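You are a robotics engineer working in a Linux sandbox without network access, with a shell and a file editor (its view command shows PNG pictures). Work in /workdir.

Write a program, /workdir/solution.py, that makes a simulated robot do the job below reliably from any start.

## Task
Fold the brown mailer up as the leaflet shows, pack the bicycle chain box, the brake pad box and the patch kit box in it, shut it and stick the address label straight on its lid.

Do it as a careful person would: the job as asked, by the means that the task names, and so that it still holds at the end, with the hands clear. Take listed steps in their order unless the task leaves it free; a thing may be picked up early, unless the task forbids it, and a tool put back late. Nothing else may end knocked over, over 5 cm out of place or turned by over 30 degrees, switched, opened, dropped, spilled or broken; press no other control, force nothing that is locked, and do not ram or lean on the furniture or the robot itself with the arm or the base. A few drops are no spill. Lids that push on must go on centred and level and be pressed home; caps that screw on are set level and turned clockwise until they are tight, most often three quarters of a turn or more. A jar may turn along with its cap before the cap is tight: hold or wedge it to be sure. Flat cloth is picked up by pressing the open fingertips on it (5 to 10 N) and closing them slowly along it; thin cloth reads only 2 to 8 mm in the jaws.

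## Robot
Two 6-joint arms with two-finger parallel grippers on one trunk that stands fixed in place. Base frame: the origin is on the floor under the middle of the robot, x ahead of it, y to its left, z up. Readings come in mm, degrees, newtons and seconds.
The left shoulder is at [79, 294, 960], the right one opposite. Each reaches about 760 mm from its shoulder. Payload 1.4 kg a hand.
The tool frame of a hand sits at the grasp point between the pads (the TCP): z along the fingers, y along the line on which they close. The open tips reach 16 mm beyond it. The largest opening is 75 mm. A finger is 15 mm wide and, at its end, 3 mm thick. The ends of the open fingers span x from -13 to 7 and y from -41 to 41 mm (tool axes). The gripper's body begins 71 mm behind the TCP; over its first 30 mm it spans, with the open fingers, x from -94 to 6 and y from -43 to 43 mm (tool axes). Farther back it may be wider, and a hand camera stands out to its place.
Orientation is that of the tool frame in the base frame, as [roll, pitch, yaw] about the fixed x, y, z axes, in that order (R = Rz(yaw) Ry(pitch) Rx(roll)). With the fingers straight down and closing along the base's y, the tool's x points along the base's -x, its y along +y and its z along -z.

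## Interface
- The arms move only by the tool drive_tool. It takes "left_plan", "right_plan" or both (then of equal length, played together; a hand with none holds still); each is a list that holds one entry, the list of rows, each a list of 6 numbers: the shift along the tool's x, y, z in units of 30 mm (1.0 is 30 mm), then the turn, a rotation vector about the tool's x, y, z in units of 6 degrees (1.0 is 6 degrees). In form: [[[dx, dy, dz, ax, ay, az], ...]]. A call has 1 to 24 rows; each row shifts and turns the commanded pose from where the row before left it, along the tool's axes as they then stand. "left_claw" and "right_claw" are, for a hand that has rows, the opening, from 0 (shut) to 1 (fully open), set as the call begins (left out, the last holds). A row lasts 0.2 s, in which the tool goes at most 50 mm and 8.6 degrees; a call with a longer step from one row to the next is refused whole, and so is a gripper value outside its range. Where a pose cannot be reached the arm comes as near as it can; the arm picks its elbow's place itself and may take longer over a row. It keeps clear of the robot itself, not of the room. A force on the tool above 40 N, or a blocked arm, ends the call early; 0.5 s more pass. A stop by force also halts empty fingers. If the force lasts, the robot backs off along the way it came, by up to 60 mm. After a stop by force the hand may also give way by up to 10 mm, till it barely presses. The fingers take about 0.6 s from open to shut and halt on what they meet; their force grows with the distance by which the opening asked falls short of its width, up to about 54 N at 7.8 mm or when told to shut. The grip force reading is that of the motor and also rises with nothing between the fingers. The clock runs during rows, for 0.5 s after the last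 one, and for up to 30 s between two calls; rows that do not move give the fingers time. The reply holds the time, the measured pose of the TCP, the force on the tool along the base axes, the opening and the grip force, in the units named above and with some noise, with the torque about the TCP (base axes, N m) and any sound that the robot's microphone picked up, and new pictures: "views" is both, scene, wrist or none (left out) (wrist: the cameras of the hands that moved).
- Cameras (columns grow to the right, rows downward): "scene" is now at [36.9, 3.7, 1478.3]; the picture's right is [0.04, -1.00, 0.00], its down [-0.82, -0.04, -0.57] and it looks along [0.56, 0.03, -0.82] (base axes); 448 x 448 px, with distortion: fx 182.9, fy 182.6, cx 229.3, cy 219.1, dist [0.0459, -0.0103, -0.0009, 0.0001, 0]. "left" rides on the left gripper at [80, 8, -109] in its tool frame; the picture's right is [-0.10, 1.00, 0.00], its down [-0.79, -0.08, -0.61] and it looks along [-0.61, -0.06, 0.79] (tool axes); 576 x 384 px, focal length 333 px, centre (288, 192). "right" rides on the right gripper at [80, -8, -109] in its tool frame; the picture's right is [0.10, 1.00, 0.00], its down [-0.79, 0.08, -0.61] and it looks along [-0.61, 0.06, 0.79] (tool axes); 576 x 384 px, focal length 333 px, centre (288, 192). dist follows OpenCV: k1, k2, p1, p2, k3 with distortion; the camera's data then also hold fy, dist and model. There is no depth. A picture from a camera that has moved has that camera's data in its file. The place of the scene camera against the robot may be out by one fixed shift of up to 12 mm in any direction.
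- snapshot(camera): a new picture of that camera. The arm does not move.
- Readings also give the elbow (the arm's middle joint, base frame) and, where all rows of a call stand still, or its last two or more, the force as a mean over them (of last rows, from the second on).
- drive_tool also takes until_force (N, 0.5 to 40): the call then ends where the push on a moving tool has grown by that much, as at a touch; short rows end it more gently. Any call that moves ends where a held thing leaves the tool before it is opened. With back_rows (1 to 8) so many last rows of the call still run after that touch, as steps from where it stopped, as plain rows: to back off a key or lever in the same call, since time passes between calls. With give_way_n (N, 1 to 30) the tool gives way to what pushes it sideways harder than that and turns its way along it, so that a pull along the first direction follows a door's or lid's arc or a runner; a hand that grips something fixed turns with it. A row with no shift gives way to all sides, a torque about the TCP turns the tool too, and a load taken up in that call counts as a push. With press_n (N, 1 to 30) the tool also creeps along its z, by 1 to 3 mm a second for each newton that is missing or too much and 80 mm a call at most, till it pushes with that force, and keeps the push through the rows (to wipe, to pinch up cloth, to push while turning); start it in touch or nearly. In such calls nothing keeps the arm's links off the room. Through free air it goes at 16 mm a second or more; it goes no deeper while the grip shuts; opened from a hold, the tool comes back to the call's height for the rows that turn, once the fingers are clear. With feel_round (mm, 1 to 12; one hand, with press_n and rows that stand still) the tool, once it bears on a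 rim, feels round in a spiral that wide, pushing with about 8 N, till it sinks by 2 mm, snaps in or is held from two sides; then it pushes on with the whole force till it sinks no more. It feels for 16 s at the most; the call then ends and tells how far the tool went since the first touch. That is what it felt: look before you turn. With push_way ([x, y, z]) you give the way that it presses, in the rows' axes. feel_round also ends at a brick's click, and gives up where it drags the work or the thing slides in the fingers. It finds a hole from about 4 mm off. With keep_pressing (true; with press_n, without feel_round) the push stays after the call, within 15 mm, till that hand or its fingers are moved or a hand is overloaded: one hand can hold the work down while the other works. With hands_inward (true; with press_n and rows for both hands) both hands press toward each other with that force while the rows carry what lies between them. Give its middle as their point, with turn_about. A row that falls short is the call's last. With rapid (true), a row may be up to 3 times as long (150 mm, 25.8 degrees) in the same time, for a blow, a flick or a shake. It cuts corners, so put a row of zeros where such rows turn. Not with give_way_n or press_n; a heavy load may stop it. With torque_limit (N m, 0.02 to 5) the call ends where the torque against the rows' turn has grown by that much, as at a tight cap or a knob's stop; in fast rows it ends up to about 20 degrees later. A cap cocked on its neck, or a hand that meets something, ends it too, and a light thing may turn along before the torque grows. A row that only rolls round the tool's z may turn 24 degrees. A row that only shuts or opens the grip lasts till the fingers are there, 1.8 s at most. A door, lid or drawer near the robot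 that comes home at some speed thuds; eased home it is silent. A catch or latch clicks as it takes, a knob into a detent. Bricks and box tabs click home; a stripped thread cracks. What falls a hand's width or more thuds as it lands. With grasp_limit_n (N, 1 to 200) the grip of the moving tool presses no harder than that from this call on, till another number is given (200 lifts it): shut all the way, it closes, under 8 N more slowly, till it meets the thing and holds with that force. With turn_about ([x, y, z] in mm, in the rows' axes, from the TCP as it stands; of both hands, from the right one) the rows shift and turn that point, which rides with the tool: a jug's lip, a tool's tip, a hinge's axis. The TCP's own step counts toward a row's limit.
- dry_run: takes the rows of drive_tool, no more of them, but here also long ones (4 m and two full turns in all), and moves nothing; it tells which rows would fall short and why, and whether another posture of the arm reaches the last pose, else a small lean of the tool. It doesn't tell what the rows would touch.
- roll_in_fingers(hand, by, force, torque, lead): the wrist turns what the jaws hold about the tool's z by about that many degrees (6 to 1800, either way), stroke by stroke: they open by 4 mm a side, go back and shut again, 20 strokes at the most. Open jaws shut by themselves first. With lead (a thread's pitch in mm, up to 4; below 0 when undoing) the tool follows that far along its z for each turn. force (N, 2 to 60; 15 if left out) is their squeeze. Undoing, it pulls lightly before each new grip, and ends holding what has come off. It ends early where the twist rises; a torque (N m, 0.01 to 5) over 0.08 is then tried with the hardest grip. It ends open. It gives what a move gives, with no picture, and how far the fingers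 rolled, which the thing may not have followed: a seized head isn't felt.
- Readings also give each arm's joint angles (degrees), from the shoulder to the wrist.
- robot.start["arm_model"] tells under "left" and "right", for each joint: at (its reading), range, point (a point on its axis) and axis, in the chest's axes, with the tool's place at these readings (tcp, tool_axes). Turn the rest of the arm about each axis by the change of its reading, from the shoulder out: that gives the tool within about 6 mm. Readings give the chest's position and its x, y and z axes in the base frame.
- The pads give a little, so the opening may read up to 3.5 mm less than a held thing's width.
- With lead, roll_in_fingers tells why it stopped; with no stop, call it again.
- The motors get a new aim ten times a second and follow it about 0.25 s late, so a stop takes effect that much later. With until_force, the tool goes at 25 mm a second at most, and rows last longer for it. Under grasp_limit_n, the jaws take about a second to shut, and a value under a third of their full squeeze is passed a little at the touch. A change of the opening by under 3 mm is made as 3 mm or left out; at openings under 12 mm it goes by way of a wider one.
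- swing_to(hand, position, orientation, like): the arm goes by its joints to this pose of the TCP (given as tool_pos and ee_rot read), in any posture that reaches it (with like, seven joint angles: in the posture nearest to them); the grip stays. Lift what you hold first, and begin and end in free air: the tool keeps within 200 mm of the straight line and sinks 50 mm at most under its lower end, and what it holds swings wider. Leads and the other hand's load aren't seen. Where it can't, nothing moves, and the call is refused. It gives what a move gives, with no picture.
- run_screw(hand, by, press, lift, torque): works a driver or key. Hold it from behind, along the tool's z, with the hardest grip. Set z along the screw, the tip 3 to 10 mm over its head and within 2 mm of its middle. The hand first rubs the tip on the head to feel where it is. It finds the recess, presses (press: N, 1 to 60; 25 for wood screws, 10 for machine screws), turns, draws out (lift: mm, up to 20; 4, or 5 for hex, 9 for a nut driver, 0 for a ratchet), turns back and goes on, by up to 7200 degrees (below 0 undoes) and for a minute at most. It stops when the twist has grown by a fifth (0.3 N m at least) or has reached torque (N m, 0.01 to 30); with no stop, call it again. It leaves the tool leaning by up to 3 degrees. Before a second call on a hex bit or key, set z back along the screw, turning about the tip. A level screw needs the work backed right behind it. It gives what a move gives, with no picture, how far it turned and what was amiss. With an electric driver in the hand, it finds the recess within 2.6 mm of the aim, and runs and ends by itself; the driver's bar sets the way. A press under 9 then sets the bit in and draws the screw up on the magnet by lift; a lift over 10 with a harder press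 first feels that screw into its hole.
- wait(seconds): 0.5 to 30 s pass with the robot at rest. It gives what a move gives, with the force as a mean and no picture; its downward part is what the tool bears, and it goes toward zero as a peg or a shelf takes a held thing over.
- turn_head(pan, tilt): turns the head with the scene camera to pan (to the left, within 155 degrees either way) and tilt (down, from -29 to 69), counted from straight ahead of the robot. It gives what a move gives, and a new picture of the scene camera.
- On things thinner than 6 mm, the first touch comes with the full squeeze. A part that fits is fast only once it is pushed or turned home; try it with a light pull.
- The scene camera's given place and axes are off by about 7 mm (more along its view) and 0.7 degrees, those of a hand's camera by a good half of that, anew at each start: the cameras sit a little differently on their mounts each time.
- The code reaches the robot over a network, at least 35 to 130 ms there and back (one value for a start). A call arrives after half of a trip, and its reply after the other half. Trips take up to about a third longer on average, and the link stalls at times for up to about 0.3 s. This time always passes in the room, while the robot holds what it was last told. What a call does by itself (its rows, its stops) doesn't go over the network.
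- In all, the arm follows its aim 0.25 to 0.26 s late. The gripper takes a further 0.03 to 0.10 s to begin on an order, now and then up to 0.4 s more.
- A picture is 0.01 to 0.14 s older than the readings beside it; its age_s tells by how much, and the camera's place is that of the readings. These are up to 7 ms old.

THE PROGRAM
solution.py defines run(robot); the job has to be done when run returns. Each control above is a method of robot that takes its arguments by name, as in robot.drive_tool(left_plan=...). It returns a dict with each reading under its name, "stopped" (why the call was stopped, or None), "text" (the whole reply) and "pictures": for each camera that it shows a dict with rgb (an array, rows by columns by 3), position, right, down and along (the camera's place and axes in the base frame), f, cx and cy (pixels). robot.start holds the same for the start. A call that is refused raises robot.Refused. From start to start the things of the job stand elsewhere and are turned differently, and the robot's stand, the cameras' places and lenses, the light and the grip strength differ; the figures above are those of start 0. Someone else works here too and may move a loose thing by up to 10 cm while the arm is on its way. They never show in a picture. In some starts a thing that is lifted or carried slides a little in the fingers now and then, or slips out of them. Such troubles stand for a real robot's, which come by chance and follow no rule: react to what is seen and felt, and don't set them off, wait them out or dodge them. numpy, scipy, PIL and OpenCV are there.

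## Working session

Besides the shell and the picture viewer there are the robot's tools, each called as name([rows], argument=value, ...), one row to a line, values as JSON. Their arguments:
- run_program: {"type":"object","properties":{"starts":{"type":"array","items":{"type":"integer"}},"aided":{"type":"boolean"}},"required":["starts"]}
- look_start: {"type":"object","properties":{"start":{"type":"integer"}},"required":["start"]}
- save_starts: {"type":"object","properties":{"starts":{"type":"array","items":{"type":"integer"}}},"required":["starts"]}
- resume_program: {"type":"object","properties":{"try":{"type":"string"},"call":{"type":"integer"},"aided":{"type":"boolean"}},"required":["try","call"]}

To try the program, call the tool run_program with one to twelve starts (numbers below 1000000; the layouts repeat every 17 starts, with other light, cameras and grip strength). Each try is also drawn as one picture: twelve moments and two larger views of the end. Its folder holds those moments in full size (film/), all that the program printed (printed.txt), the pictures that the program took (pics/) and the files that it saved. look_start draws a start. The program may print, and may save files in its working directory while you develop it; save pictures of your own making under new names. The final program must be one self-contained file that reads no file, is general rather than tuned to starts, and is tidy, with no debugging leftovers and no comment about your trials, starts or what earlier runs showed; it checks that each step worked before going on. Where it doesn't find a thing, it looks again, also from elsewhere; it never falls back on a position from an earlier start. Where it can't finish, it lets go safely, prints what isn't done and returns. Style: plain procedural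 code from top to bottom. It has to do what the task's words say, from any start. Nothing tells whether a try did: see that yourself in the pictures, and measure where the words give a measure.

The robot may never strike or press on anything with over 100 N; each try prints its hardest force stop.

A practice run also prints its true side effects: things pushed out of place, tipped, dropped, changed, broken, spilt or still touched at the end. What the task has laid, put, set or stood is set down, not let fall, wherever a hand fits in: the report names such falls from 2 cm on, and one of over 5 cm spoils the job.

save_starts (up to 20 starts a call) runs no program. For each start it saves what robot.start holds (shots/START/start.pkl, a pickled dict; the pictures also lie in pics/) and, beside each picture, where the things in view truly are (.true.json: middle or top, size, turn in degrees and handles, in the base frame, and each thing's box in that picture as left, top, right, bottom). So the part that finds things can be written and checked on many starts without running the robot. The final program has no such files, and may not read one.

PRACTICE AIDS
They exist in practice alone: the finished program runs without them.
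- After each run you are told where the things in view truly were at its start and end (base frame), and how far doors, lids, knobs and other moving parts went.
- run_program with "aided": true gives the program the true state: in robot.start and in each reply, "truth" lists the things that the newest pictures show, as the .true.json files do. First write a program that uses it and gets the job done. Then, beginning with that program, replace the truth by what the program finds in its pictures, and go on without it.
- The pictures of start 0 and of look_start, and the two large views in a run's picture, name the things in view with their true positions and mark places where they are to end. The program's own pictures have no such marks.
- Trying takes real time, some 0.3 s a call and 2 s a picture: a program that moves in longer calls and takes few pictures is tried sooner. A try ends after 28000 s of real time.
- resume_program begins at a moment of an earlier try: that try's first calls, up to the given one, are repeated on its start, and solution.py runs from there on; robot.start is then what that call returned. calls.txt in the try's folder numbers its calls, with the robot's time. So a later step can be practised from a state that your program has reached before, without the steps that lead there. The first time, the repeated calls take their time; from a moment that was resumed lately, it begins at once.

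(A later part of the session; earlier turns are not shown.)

```bash
cd /workdir; ls; wc -l final/*
```

```text
__pycache__
build.sh
dev
dry_all.sh
final
last.sh
mk.sh
outs.sh
pics
runs
shots
solution.py
start0
tmp
  107 final/a_geometry.py
  190 final/b_vision.py
  178 final/c_motion.py
  158 final/d_looking.py
  138 final/e_walls.py
  105 final/f_sides.py
   95 final/g_boxes.py
   63 final/h_lid.py
   25 final/i_label.py
   53 final/j_main.py
 1112 total
```

```bash
cd /workdir; cat final/f_sides.py
```

```text
#: The side walls: outer wall, top strip and inner wall, whose tab locks in a slot of the floor
ROLL = ((89, 78, 36), (89, 95, 35), (89, 112, 35), (89, 126, 36), (89, 138, 39), (89, 149, 42), (90, 158, 42))
def side_hand(hand, out, near=37): return facing(hand, (-sin(out)*cos(near), sin(near), -cos(out)*cos(near)), (-sin(out)*sin(near), -cos(near), -cos(out)*sin(near)))
def side_angles(hand): return [S['angles'][hand+' '+part] for part in ('outer', 'top', 'inner')]
def expect_side(hand, *angles): expect(dict(zip([hand+' '+part for part in ('outer', 'top', 'inner')], angles)))
def creased(hand): return sum(side_angles(hand)[1:]) > 38
def locked(hand):
    outer, top, inner = side_angles(hand)
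    return outer > 82 and top+inner > 160
def catch_side(hand, force=6.):
    """Lifts the flat flap's edge by friction, so that it stays far enough off the table for a fingertip."""
    R = side_hand(hand, 6.5, 32); tip = finger(hand, R, 50, X)+5*X; pivot = np.array([147, -18, 0.])
    def ray(a): return rising('side', a)
    def arc(a, r): return put(hand, pivot+r*ray(a), R, tip)
    def push(a, r, load): return pushing(hand, arc(a, r), way(hand, load), tip)
    def polar():
        x, _, z = got(hand, tip)-pivot
        return atan(z, x), math.hypot(x, z)
    travel(hand, moved(arc(0, 67), 40*Z), 50); sight(hand)
    go(hand, moved(arc(0, 67), 6*Z), push(0, 67, -2*Z), step=8, rest=1)
    go(hand, push(0, 59, -X-2*Z), push(0, 59, -.6*force*X-2*Z), step=6, rest=1)
    go(hand, push(0, polar()[1], -force*X-2*Z), step=6, rest=1)
    for _ in range(12):
        a, r = polar(); LOG('@@catch', hand, tip, a, r)
        if a > 40: break
        go(hand, push(max(a, 0)+(9 if a < 5 else 13 if a < 20 else 10), r, -force*ray(a+3)+min(2.4, .7+a/22)*ray(a+90)), step=5)
    LOG('@caught', hand, tip); pause(1.5)
    go(hand, push(a-10, r, -.7*force*ray(a-10)), push(a-20, r, -.4*force*ray(a-20)), arc(a-27, r), arc(a-32, r+20), put(hand, (235, -18, 60), R, tip), step=7)
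    expect_side(hand, 0, 6, 6)
def edge_of(hand):
    """Where the side flap's free edge is."""
    outer, top, inner = side_angles(hand)
    return CREASES['side']+55.2*rising('side', outer)+6.7*rising('side', outer+top)+53.5*rising('side', outer+top+inner)
def forking(hand, x, z, out, width, down=0.):
    """The outer fingertip of the parted jaws at this place by the side flap, bearing down with this force."""
    R = side_hand(hand, out); tip = finger(hand, R, width, X)
    return pushing(hand, put(hand, (x, 6, z), R, tip), way(hand, (-.3*down, 0, -down)), tip)
def crease_side(hand):
    """Takes the flap between the parted fingers and turns them upright. One fingertip holds the outer wall down, so the top crease bends."""
    x, _, z = edge_of(hand); width = float(np.clip(.74*z-.67*(x-144)+22, 40, 75)); inside = forking(hand, 146, 6, 48, width)
    travel(hand, forking(hand, 215, 45, 40, width), width); sight(hand); go(hand, forking(hand, 215, 14, 46, width), step=12); settle(hand, forking(hand, 214, 9, 46, width)); offset = sag(hand)*[1, 1, .6]
    go(hand, *[moved(forking(hand, x, 5, 47, width), offset) for x in (211, 190)], step=6, rest=1); LOG('@under', hand, finger(hand, aim_of(hand)[1], width, X))
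    track(hand, forking(hand, 168, 6, 48, width), inside, step=7, limit=7); arrive(hand, inside, 2, 2, limit=7); LOG('@in', hand, finger(hand, aim_of(hand)[1], width, X))
    for width in np.arange(18, width-5, 11)[::-1]: track(hand, forking(hand, 146, 6, 48, width), claw=width, limit=7)
    go(hand, *[forking(hand, 146, 5, out, 18, down) for out, down in ((36, 3), (22, 5), (8, 7), (-8, 7))], step=6, twist=4, rest=2); LOG('@creased', hand, finger(hand, aim_of(hand)[1], width, X)); pause(2)
    go(hand, *[forking(hand, 147, 5, out, 18, down) for out, down in ((6, 5), (22, 3), (36, 0))], step=8, twist=5); grip(hand, 45, 2); withdraw(hand, 80)
    look({hand+' outer': 0, hand+' top': 54, hand+' inner': 6}, (hand,))
def raise_side(hand):
    """Lifts the outer wall with one finger of the open hand, the flap swinging past the other."""
    def under(r, a, width=75):
        R = side_hand(hand, np.interp(a, [14, 72], [50, 58])-(75-width)/3)
        return put(hand, CREASES['side']+r*rising('side', a), R, finger(hand, R, width, X))
    first = max(3, side_angles(hand)[0]-22); start = under(72 if first < 10 else 50, first)
    travel(hand, backed(start, 75), 75); sight(hand); go(hand, start, step=12, rest=1)
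    if first < 10: track(hand, under(60, 3), under(51, 5), limit=8); arrive(hand, under(51, 5), 2, 2, limit=8)
    track(hand, *[under(48.5, a) for a in (14, 26, 42, 58) if a > first], step=7, limit=10)
    track(hand, under(48, 72), under(48, 83), limit=8); arrive(hand, under(48, 83), 2, 2, limit=8)
    track(hand, under(43, 84, 62), claw=62, rest=1, limit=8); LOG('@up', hand)
def rolling(hand, outer, fold, depth):
    """The pose and opening with one fingertip on the outer wall and one on the inner, depth mm past the top."""
    outside = CREASES['side']+38*rising('side', outer)+3.2*rising('side', outer-90)
    inside = CREASES['side']+55.2*rising('side', outer)+6.7*rising('side', outer+fold/2)+depth*rising('side', outer+fold)+3.2*rising('side', outer+fold-90)
    outside[2] = min(outside[2], inside[2]); span = inside-outside; width = norm(span)-3.4; R = side_hand(hand, atan(span[2], -span[0]), 40)
    return put(hand, outside+3*Y, R, finger(hand, R, width, X)), width
def roll_side(hand, stages):
    for stage in stages:
        pose, width = rolling(hand, *stage); track(hand, pose, claw=width, rest=1, limit=9)
    LOG('@rolled', hand)
def draw_walls(hand):
    """Presses on both ears of this side and closes the jaws a little, which draws the front and back walls upright."""
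    R = leaning(hand, 90, 15, 1); x = 85+27*cos(np.mean([S['angles'][hand+' '+wall+' ear'] for wall in ('front', 'back')]))
    def on_ears(inward, z, force): return pushing(hand, put(hand, (x-inward, 0, z), R), -force*Z)
    release(hand, 65); go(hand, put(hand, (x+10, -5, 90), R)); go(hand, on_ears(0, 70, 0), claw=66, rest=1); settle(hand, on_ears(0, 66, 0))
    go(hand, on_ears(0, 55, 0), on_ears(2, 54, 18), step=7, rest=1); S['held'][hand] = put(hand, (x, 0, 50), R)
    for width, z, inward in ((58, 53, 5), (51, 51, 8), (46, 50, 10)): go(hand, on_ears(inward, z, 18), claw=width, rest=1)
    LOG('@drawn', hand)
def lock_side(hand):
    """Squeezes the double wall shut and pushes its tab down into the slot. Returns whether the wall closed."""
    pose = rolling(hand, 90, 178, 41)[0]
    for _ in range(3):
        go(hand, pose, claw=0, rest=6, grasp_limit_n=200); LOG('@squeezed', hand); closed = width_of(hand) < 9.6
        if closed: break
        grip(hand, width_of(hand)+3, 3)
    if closed:
        for depth in (4, 8, 10): go(hand, moved(pose, -depth*Z), claw=0, rest=3, grasp_limit_n=8)
    relax(hand); grip(hand, 22, 3, grasp_limit_n=200); LOG('@locked', hand); withdraw(hand, 60)
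    return closed
def fold_side(hand):
    holder = OTHER[hand]; bring_to(S['stages']['work'], 25, 7); hold_floor(holder)
    for _ in range(3):
        if creased(hand): break
        if edge_of(hand)[2] < 24: catch_side(hand)
        crease_side(hand)
    require(creased(hand), 'the top of the side wall did not bend')
    raise_side(hand); roll_side(hand, ROLL[:3])
    if not locked(holder): draw_walls(holder)
    roll_side(hand, ROLL[3:])
    if lock_side(hand): expect_side(hand, 90, 82, 98); expect({hand+' front ear': 90, hand+' back ear': 90})
    else: expect_side(hand, 65, 65, 70)
    park(hand); release(holder, 70); park(holder); look()
def seat_side(hand):
    """Presses on a double wall's top so that its tab goes fully home."""
    def above(z, force=0): return pushing(hand, put(hand, (84, 0, z), leaning(hand, 90, 0, 10)), -force*Z)
    travel(hand, above(80), 0); sight(hand); go(hand, above(68), rest=1); settle(hand, above(66))
    go(hand, above(60), above(58, 10), above(58, 20), step=6, rest=3); LOG('@seated', hand); go(hand, above(60), above(100), step=10); S['seated'].append(hand); park(hand)
```

```bash
cd /workdir; cat final/c_motion.py
```

```text
#: What the program knows, kept in S. A hand's errors are six joint offsets, a turn and a shift of its camera, and a shift of its arm
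S = {}
BOXES = {'bicycle chain box': (2, (95, 45, 20)), 'brake pad box': (0, (70, 42, 18)), 'patch kit box': (1, (75, 38, 20))}
LABEL_SIZE = (85, 60, 0)
LABEL_HEIGHT = 825.5
PARK = {hand: (np.array([230, 300.*SIDE[hand], 960]), rot_z(-30*SIDE[hand])@DOWN) for hand in HANDS}
def require(condition, trouble):
    if not condition: raise RuntimeError(trouble)
def reach(hand, pose):
    """How many degrees a pose leaves to the nearest joint limit, the arm's stretch counted alike; negative if out of reach."""
    q, slack = solve(hand, pose); q = q-S['error'][hand][:6]
    return min(*(q-JOINT_LOW), *(JOINT_HIGH-q), slack/1.5)
def read_pose(hand): return np.array(S['read'][hand+'_tool_pos'], float), Rotation.from_euler('xyz', S['read'][hand+'_ee_rot'], degrees=True).as_matrix()
def width_of(hand): return S['read'][hand+'_width']
def truly(hand, pose, error=None):
    """Where the hand truly is when it reads this pose."""
    error = S['error'][hand] if error is None else error
    return moved(forward(hand, inverse(hand, pose)+error[:6]), error[12:])
def reading_for(hand, pose):
    """The command that takes the hand to this pose, or as near as its joints allow."""
    error = S['error'][hand]; require(reach(hand, pose) > -20, 'the '+hand+' arm cannot reach there')
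    return forward(hand, np.clip(inverse(hand, moved(pose, -error[12:]))-error[:6], JOINT_LOW+.5, JOINT_HIGH-.5))
def pose_of(hand): return truly(hand, read_pose(hand))
def aim_of(hand): return truly(hand, S['command'][hand])
def tip_of(hand, tip=TIP):
    p, R = pose_of(hand)
    return p+R@tip
def with_tip(point, R, tip=TIP): return point-R@tip, R
#: Moving
def drive(commands, claw=None, **options):
    """Sends the hands through lists of commanded poses, one for each row."""
    count = max(len(poses) for poses in commands.values()); commands = {hand: (poses+poses[-1:]*count)[:count] for hand, poses in commands.items()}
    for first in range(0, count, 24):
        call = dict(options)
        for hand, poses in commands.items():
            poses = [S['command'][hand]]+poses[first:first+24]
            call[hand+'_plan'] = [[np.r_[R.T@(b-a)/30, turn_of(R.T@T)/6].tolist() for (a, R), (b, T) in zip(poses, poses[1:])]]
            if claw is not None and first == 0: call[hand+'_claw'] = float(np.clip(claw/75, 0, 1))
        S['read'] = S['robot'].drive_tool(**call); S['clicks'] += 'click' in S['read']['text']
        if S['read']['stopped']: return carry_on({hand: poses[first:] for hand, poses in commands.items()})
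        S['command'].update({hand: poses[first:first+24][-1] for hand, poses in commands.items()})
def carry_on(commands):
    """A stop takes both commands back to where the hands are. Where card has only slid from open jaws, the move is finished."""
    stopped = S['read']['stopped']; wanted = S['command']; S['command'] = {hand: read_pose(hand) for hand in HANDS}
    require('held thing' in stopped and not S['carried'], 'the arm was stopped: '+stopped)
    for hand in S['held']: go(hand, truly(hand, wanted[hand]), step=10)
    row = re.search(r'row (\d+)', stopped); row = int(row[1])-1 if row else -1
    drive({hand: rows_through(hand, [truly(hand, pose) for pose in poses[row:]], 10, 5) for hand, poses in commands.items()})
def rows_through(hand, poses, step, twist):
    rows = []; last = aim_of(hand)
    for pose in poses:
        count = math.ceil(max(norm(pose[0]-last[0])/step, norm(turn_of(last[1].T@pose[1]))/twist, 1e-6))
        rows += [reading_for(hand, between(last, pose, (i+1)/count)) for i in range(count)]; last = pose
    return rows
def go(hand, *poses, step=25., twist=7., rest=0, claw=None, **options):
    """Moves in straight lines through the poses; claw is the opening in mm."""
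    rows = rows_through(hand, poses, step, twist)
    drive({hand: rows+rows[-1:]*rest}, claw, **options)
def grip(hand, claw, rows=2, **options): drive({hand: [S['command'][hand]]*rows}, claw, **options)
def pause(seconds): S['read'] = S['robot'].wait(seconds=seconds)
def settle(hand, pose):
    """Corrects the command until the soft arm rests at the pose."""
    for _ in range(3):
        p, R = pose_of(hand); aim = aim_of(hand)
        if norm(pose[0]-p) < .8: return
        go(hand, (aim[0]+pose[0]-p, pose[1]@R.T@aim[1]))
def sag(hand): return aim_of(hand)[0]-pose_of(hand)[0]
def pushing(hand, pose, force, tip=TIP):
    """The aim that makes the tip, resting at this pose, push with this force."""
    q = inverse(hand, pose); _, points, axes = chain(hand, q)
    bend = np.degrees((axes*np.cross((pose[0]+pose[1]@tip-points)/1000, force)).sum(1)/JOINT_STIFFNESS)
    return forward(hand, q+bend+JOINT_STICTION*np.tanh(bend/.2))
def lag(hand): return inverse(hand, S['command'][hand])-inverse(hand, read_pose(hand))
def track(hand, *poses, limit=16., **options):
    """Follows the poses one by one, leading each by the lag that the load causes, up to about limit newtons."""
    most = np.array([4, 6, 5, 16, 14, 8])
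    for pose in poses:
        share = min(1, limit/(norm(S['read'][hand+'_wrist_force'])+1e-9))
        go(hand, forward(hand, inverse(hand, pose)+np.clip(lag(hand)*share, -most, most)), **options)
def arrive(hand, pose, within=1.2, tries=5, **options):
    """Pushes on until the tip has reached the pose."""
    for _ in range(tries):
        if norm(tip_of(hand)-pose[0]-pose[1]@TIP) < within: return
        track(hand, pose, rest=1, **options)
def ease(hand, *poses, **options):
    """Goes through the poses while the lead fades."""
    lead = lag(hand)
    go(hand, *[forward(hand, inverse(hand, pose)+lead*(1-(i+1)/len(poses))) for i, pose in enumerate(poses)], **options)
def relax(hand):
    """Takes the command back to where the hand is, so that it does not jump when it lets go."""
    go(hand, pose_of(hand), step=10, rest=1)
def withdraw(hand, distance): go(hand, backed(aim_of(hand), distance))
#: Keeping clear of things. A block is a rotation, a middle and half its size
def block(place, size, base=TABLE, offset=0.):
    R = rot_z(place[2])
    return R, np.array([place[0], place[1], base+size[2]/2])+offset*R[:, 1], np.array(size)/2
def mailer_blocks():
    return [(R, R@(outline.max(0)+outline.min(0))/2+t, np.ptp(outline, axis=0)/2+Z*CARD/2) for R, t, outline in zip(*panel_poses(S['place'], S['angles']), OUTLINES)]
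def room_blocks():
    """The table, what stands behind and beside it, and the robot's trunk."""
    front, right, left = S['table']
    return [block((front+350, (left+right)/2, 0), (700, 950, 100), TABLE-100), block((front+580, (left+right)/2, 0), (200, 950, 400)), block((600, left+170, 0), (1200, 300, 130)), block((600, left+250, 0), (1200, 300, 450)), block((0, 0, 0), (160, 160, 1500), 0)]
def dispenser_blocks():
    if 'label' not in S['things']: return []
    return [block(S['things']['label'], (124, 122, 77), offset=53), block(S['things']['label'], (85, 60, 4), LABEL_HEIGHT-2)]
def fixed_blocks(): return room_blocks()+dispenser_blocks()
def box_blocks(but=None): return [block(place, BOXES[name][1]) for name, place in S['things'].items() if name in BOXES and name != but]
def surroundings(but=None): return fixed_blocks()+box_blocks(but)+(mailer_blocks() if S['place'] is not None else [])
def beads(hand, pose, width):
    """The arm and what it carries as points and their radii."""
    parts = arm_parts(hand, pose, width)+[(pose[0]+S['load'][hand]@pose[1].T, 0)]
    return np.vstack([points for points, radius in parts]), np.concatenate([[radius]*len(points) for points, radius in parts])
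def other_arm(hand): return beads(OTHER[hand], pose_of(OTHER[hand]), width_of(OTHER[hand]))
def distance_to(blocks, points, radii=0):
    R, middle, half = map(np.array, zip(*blocks)); beyond = abs((points-middle[:, None])@R)-half[:, None]
    return (np.linalg.norm(beyond.clip(0), axis=2)+beyond.max(2).clip(None, 0)-radii).min()
def gap_between(a, b):
    """The room between two sets of beads, with a margin round the arms' links."""
    (points, radii), (others, other_radii) = a, b
    return (cdist(points, others)-(radii+13*(radii > 30))[:, None]-(other_radii+13*(other_radii > 30))).min()
def joint_path(hand, a, b, step, twist):
    """The poses after a on the way to b, with all joints turning evenly."""
    coarse = [forward(hand, a+(b-a)*share) for share in np.linspace(0, 1, 7)]
    count = math.ceil(6*max(max(norm(q[0]-p[0])/step, norm(turn_of(p[1].T@q[1]))/twist, 1e-3) for p, q in zip(coarse, coarse[1:])))
    return [forward(hand, a+(b-a)*(i+1)/count) for i in range(count)]
def route(hand, goal, width):
    """Joint angles to pass on the way to the goal, chosen to keep clear of everything known."""
    blocks = surroundings(); other = other_arm(hand)
    def cost(a, b):
        arms = [beads(hand, pose, width) for pose in joint_path(hand, a, b, 22, 9)]
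        room = np.array([min(distance_to(blocks, *arm), gap_between(arm, other)+4) for arm in arms])
        return (1+np.exp((14-room.clip(-25))/4)).sum(), room.min()
    start = aim_of(hand); ends = [inverse(hand, start), inverse(hand, goal)]
    if cost(*ends)[1] > 18: return ends
    out = np.array([-50, 60*SIDE[hand], 50]); middle = between(start, goal, .5)
    vias = [via for pose in (start, goal) for via in (backed(pose, 60), moved(pose, 70*Z), moved(pose, out))]+[moved(middle, 110*Z), moved(middle, 2*out), PARK[hand]]
    nodes = ends+[inverse(hand, via) for via in vias if reach(hand, via) > 2]; costs = np.zeros((len(nodes), len(nodes)))
    for i, j in zip(*np.triu_indices(len(nodes), 1)): costs[i, j] = cost(nodes[i], nodes[j])[0]+2
    before = shortest_path(costs, directed=False, indices=1, return_predecessors=True)[1]; path = [0]
    while path[-1] != 1: path.append(before[path[-1]])
    LOG('route', hand, path, min(cost(nodes[i], nodes[j])[1] for i, j in zip(path, path[1:])))
    return [nodes[i] for i in path]
def travel(hand, goal, claw=None):
    """Moves through free air to the goal. The opening is set on the way or, where there is no room for that, at the goal."""
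    early = claw is not None and distance_to(surroundings(), *beads(hand, aim_of(hand), claw)) > 25
    nodes = route(hand, goal, claw if early else width_of(hand)); rows = []
    for a, b in zip(nodes, nodes[1:]):
        rows += [reading_for(hand, pose) for pose in joint_path(hand, a, b, 36, 7.5)]; rows.append(rows[-1])
    if early: drive({hand: rows}, claw, grasp_limit_n=200)
    else: drive({hand: rows})
    if claw is not None and abs(claw-width_of(hand)) > 1.5: grip(hand, claw, 3, grasp_limit_n=200)
def park(*hands):
    """Moves the hands out of the way, and makes sure that the robot holds the command that the program thinks it has."""
    for hand in hands:
        if norm(aim_of(hand)[0]-PARK[hand][0]) > 8: travel(hand, PARK[hand])
        if norm(sag(hand)) > 14 or norm(turn_of(pose_of(hand)[1].T@aim_of(hand)[1])) > 4:
            p, R = S['command'][hand]; LOG('resync', hand, sag(hand))
            S['read'] = S['robot'].swing_to(hand=hand, position=p.tolist(), orientation=Rotation.from_matrix(R).as_euler('xyz', degrees=True).tolist())
#: Poses in the mailer's frame, mirrored for the hand
def axes_for(hand, place=None): return rot_z((S['place'] if place is None else place)[2])*[-SIDE[hand], 1, 1]
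def way(hand, v): return axes_for(hand)@np.asarray(v, float)
def spot(hand, point): return np.array([*S['place'][:2], TABLE])+way(hand, point)
def put(hand, point, R, tip=TIP): return with_tip(spot(hand, point), R, tip)
def got(hand, tip=TIP): return (tip_of(hand, tip)-spot(hand, 0*Z))@axes_for(hand)
def facing(hand, fingers, camera):
    """The orientation with the fingers along one direction and the camera on the side of another."""
    z = unit(way(hand, fingers)); y = unit(cross(z, way(hand, camera)))
    return np.array([cross(y, z), y, z]).T
def leaning(hand, yaw, out=0., near=0.):
    """Fingers down, the camera to the front (yaw 0) or outward (yaw 90); then the hand leans outward and to the front."""
    lean = turn([near, out, 0])
    return facing(hand, lean@-Z, lean@[sin(yaw), -cos(yaw), 0])
def finger(hand, R, width, side):
    """The tip, in the tool's frame, of the finger that lies on this side."""
    return TIP+Y*np.sign(R[:, 1]@way(hand, side))*(width/2+1.7)
def nose(hand, R, ahead):
    """The part of the shut fingertips that is foremost in this direction."""
    return TIP+[7, 3, 0]*np.tanh(3*way(hand, ahead)@R)
```

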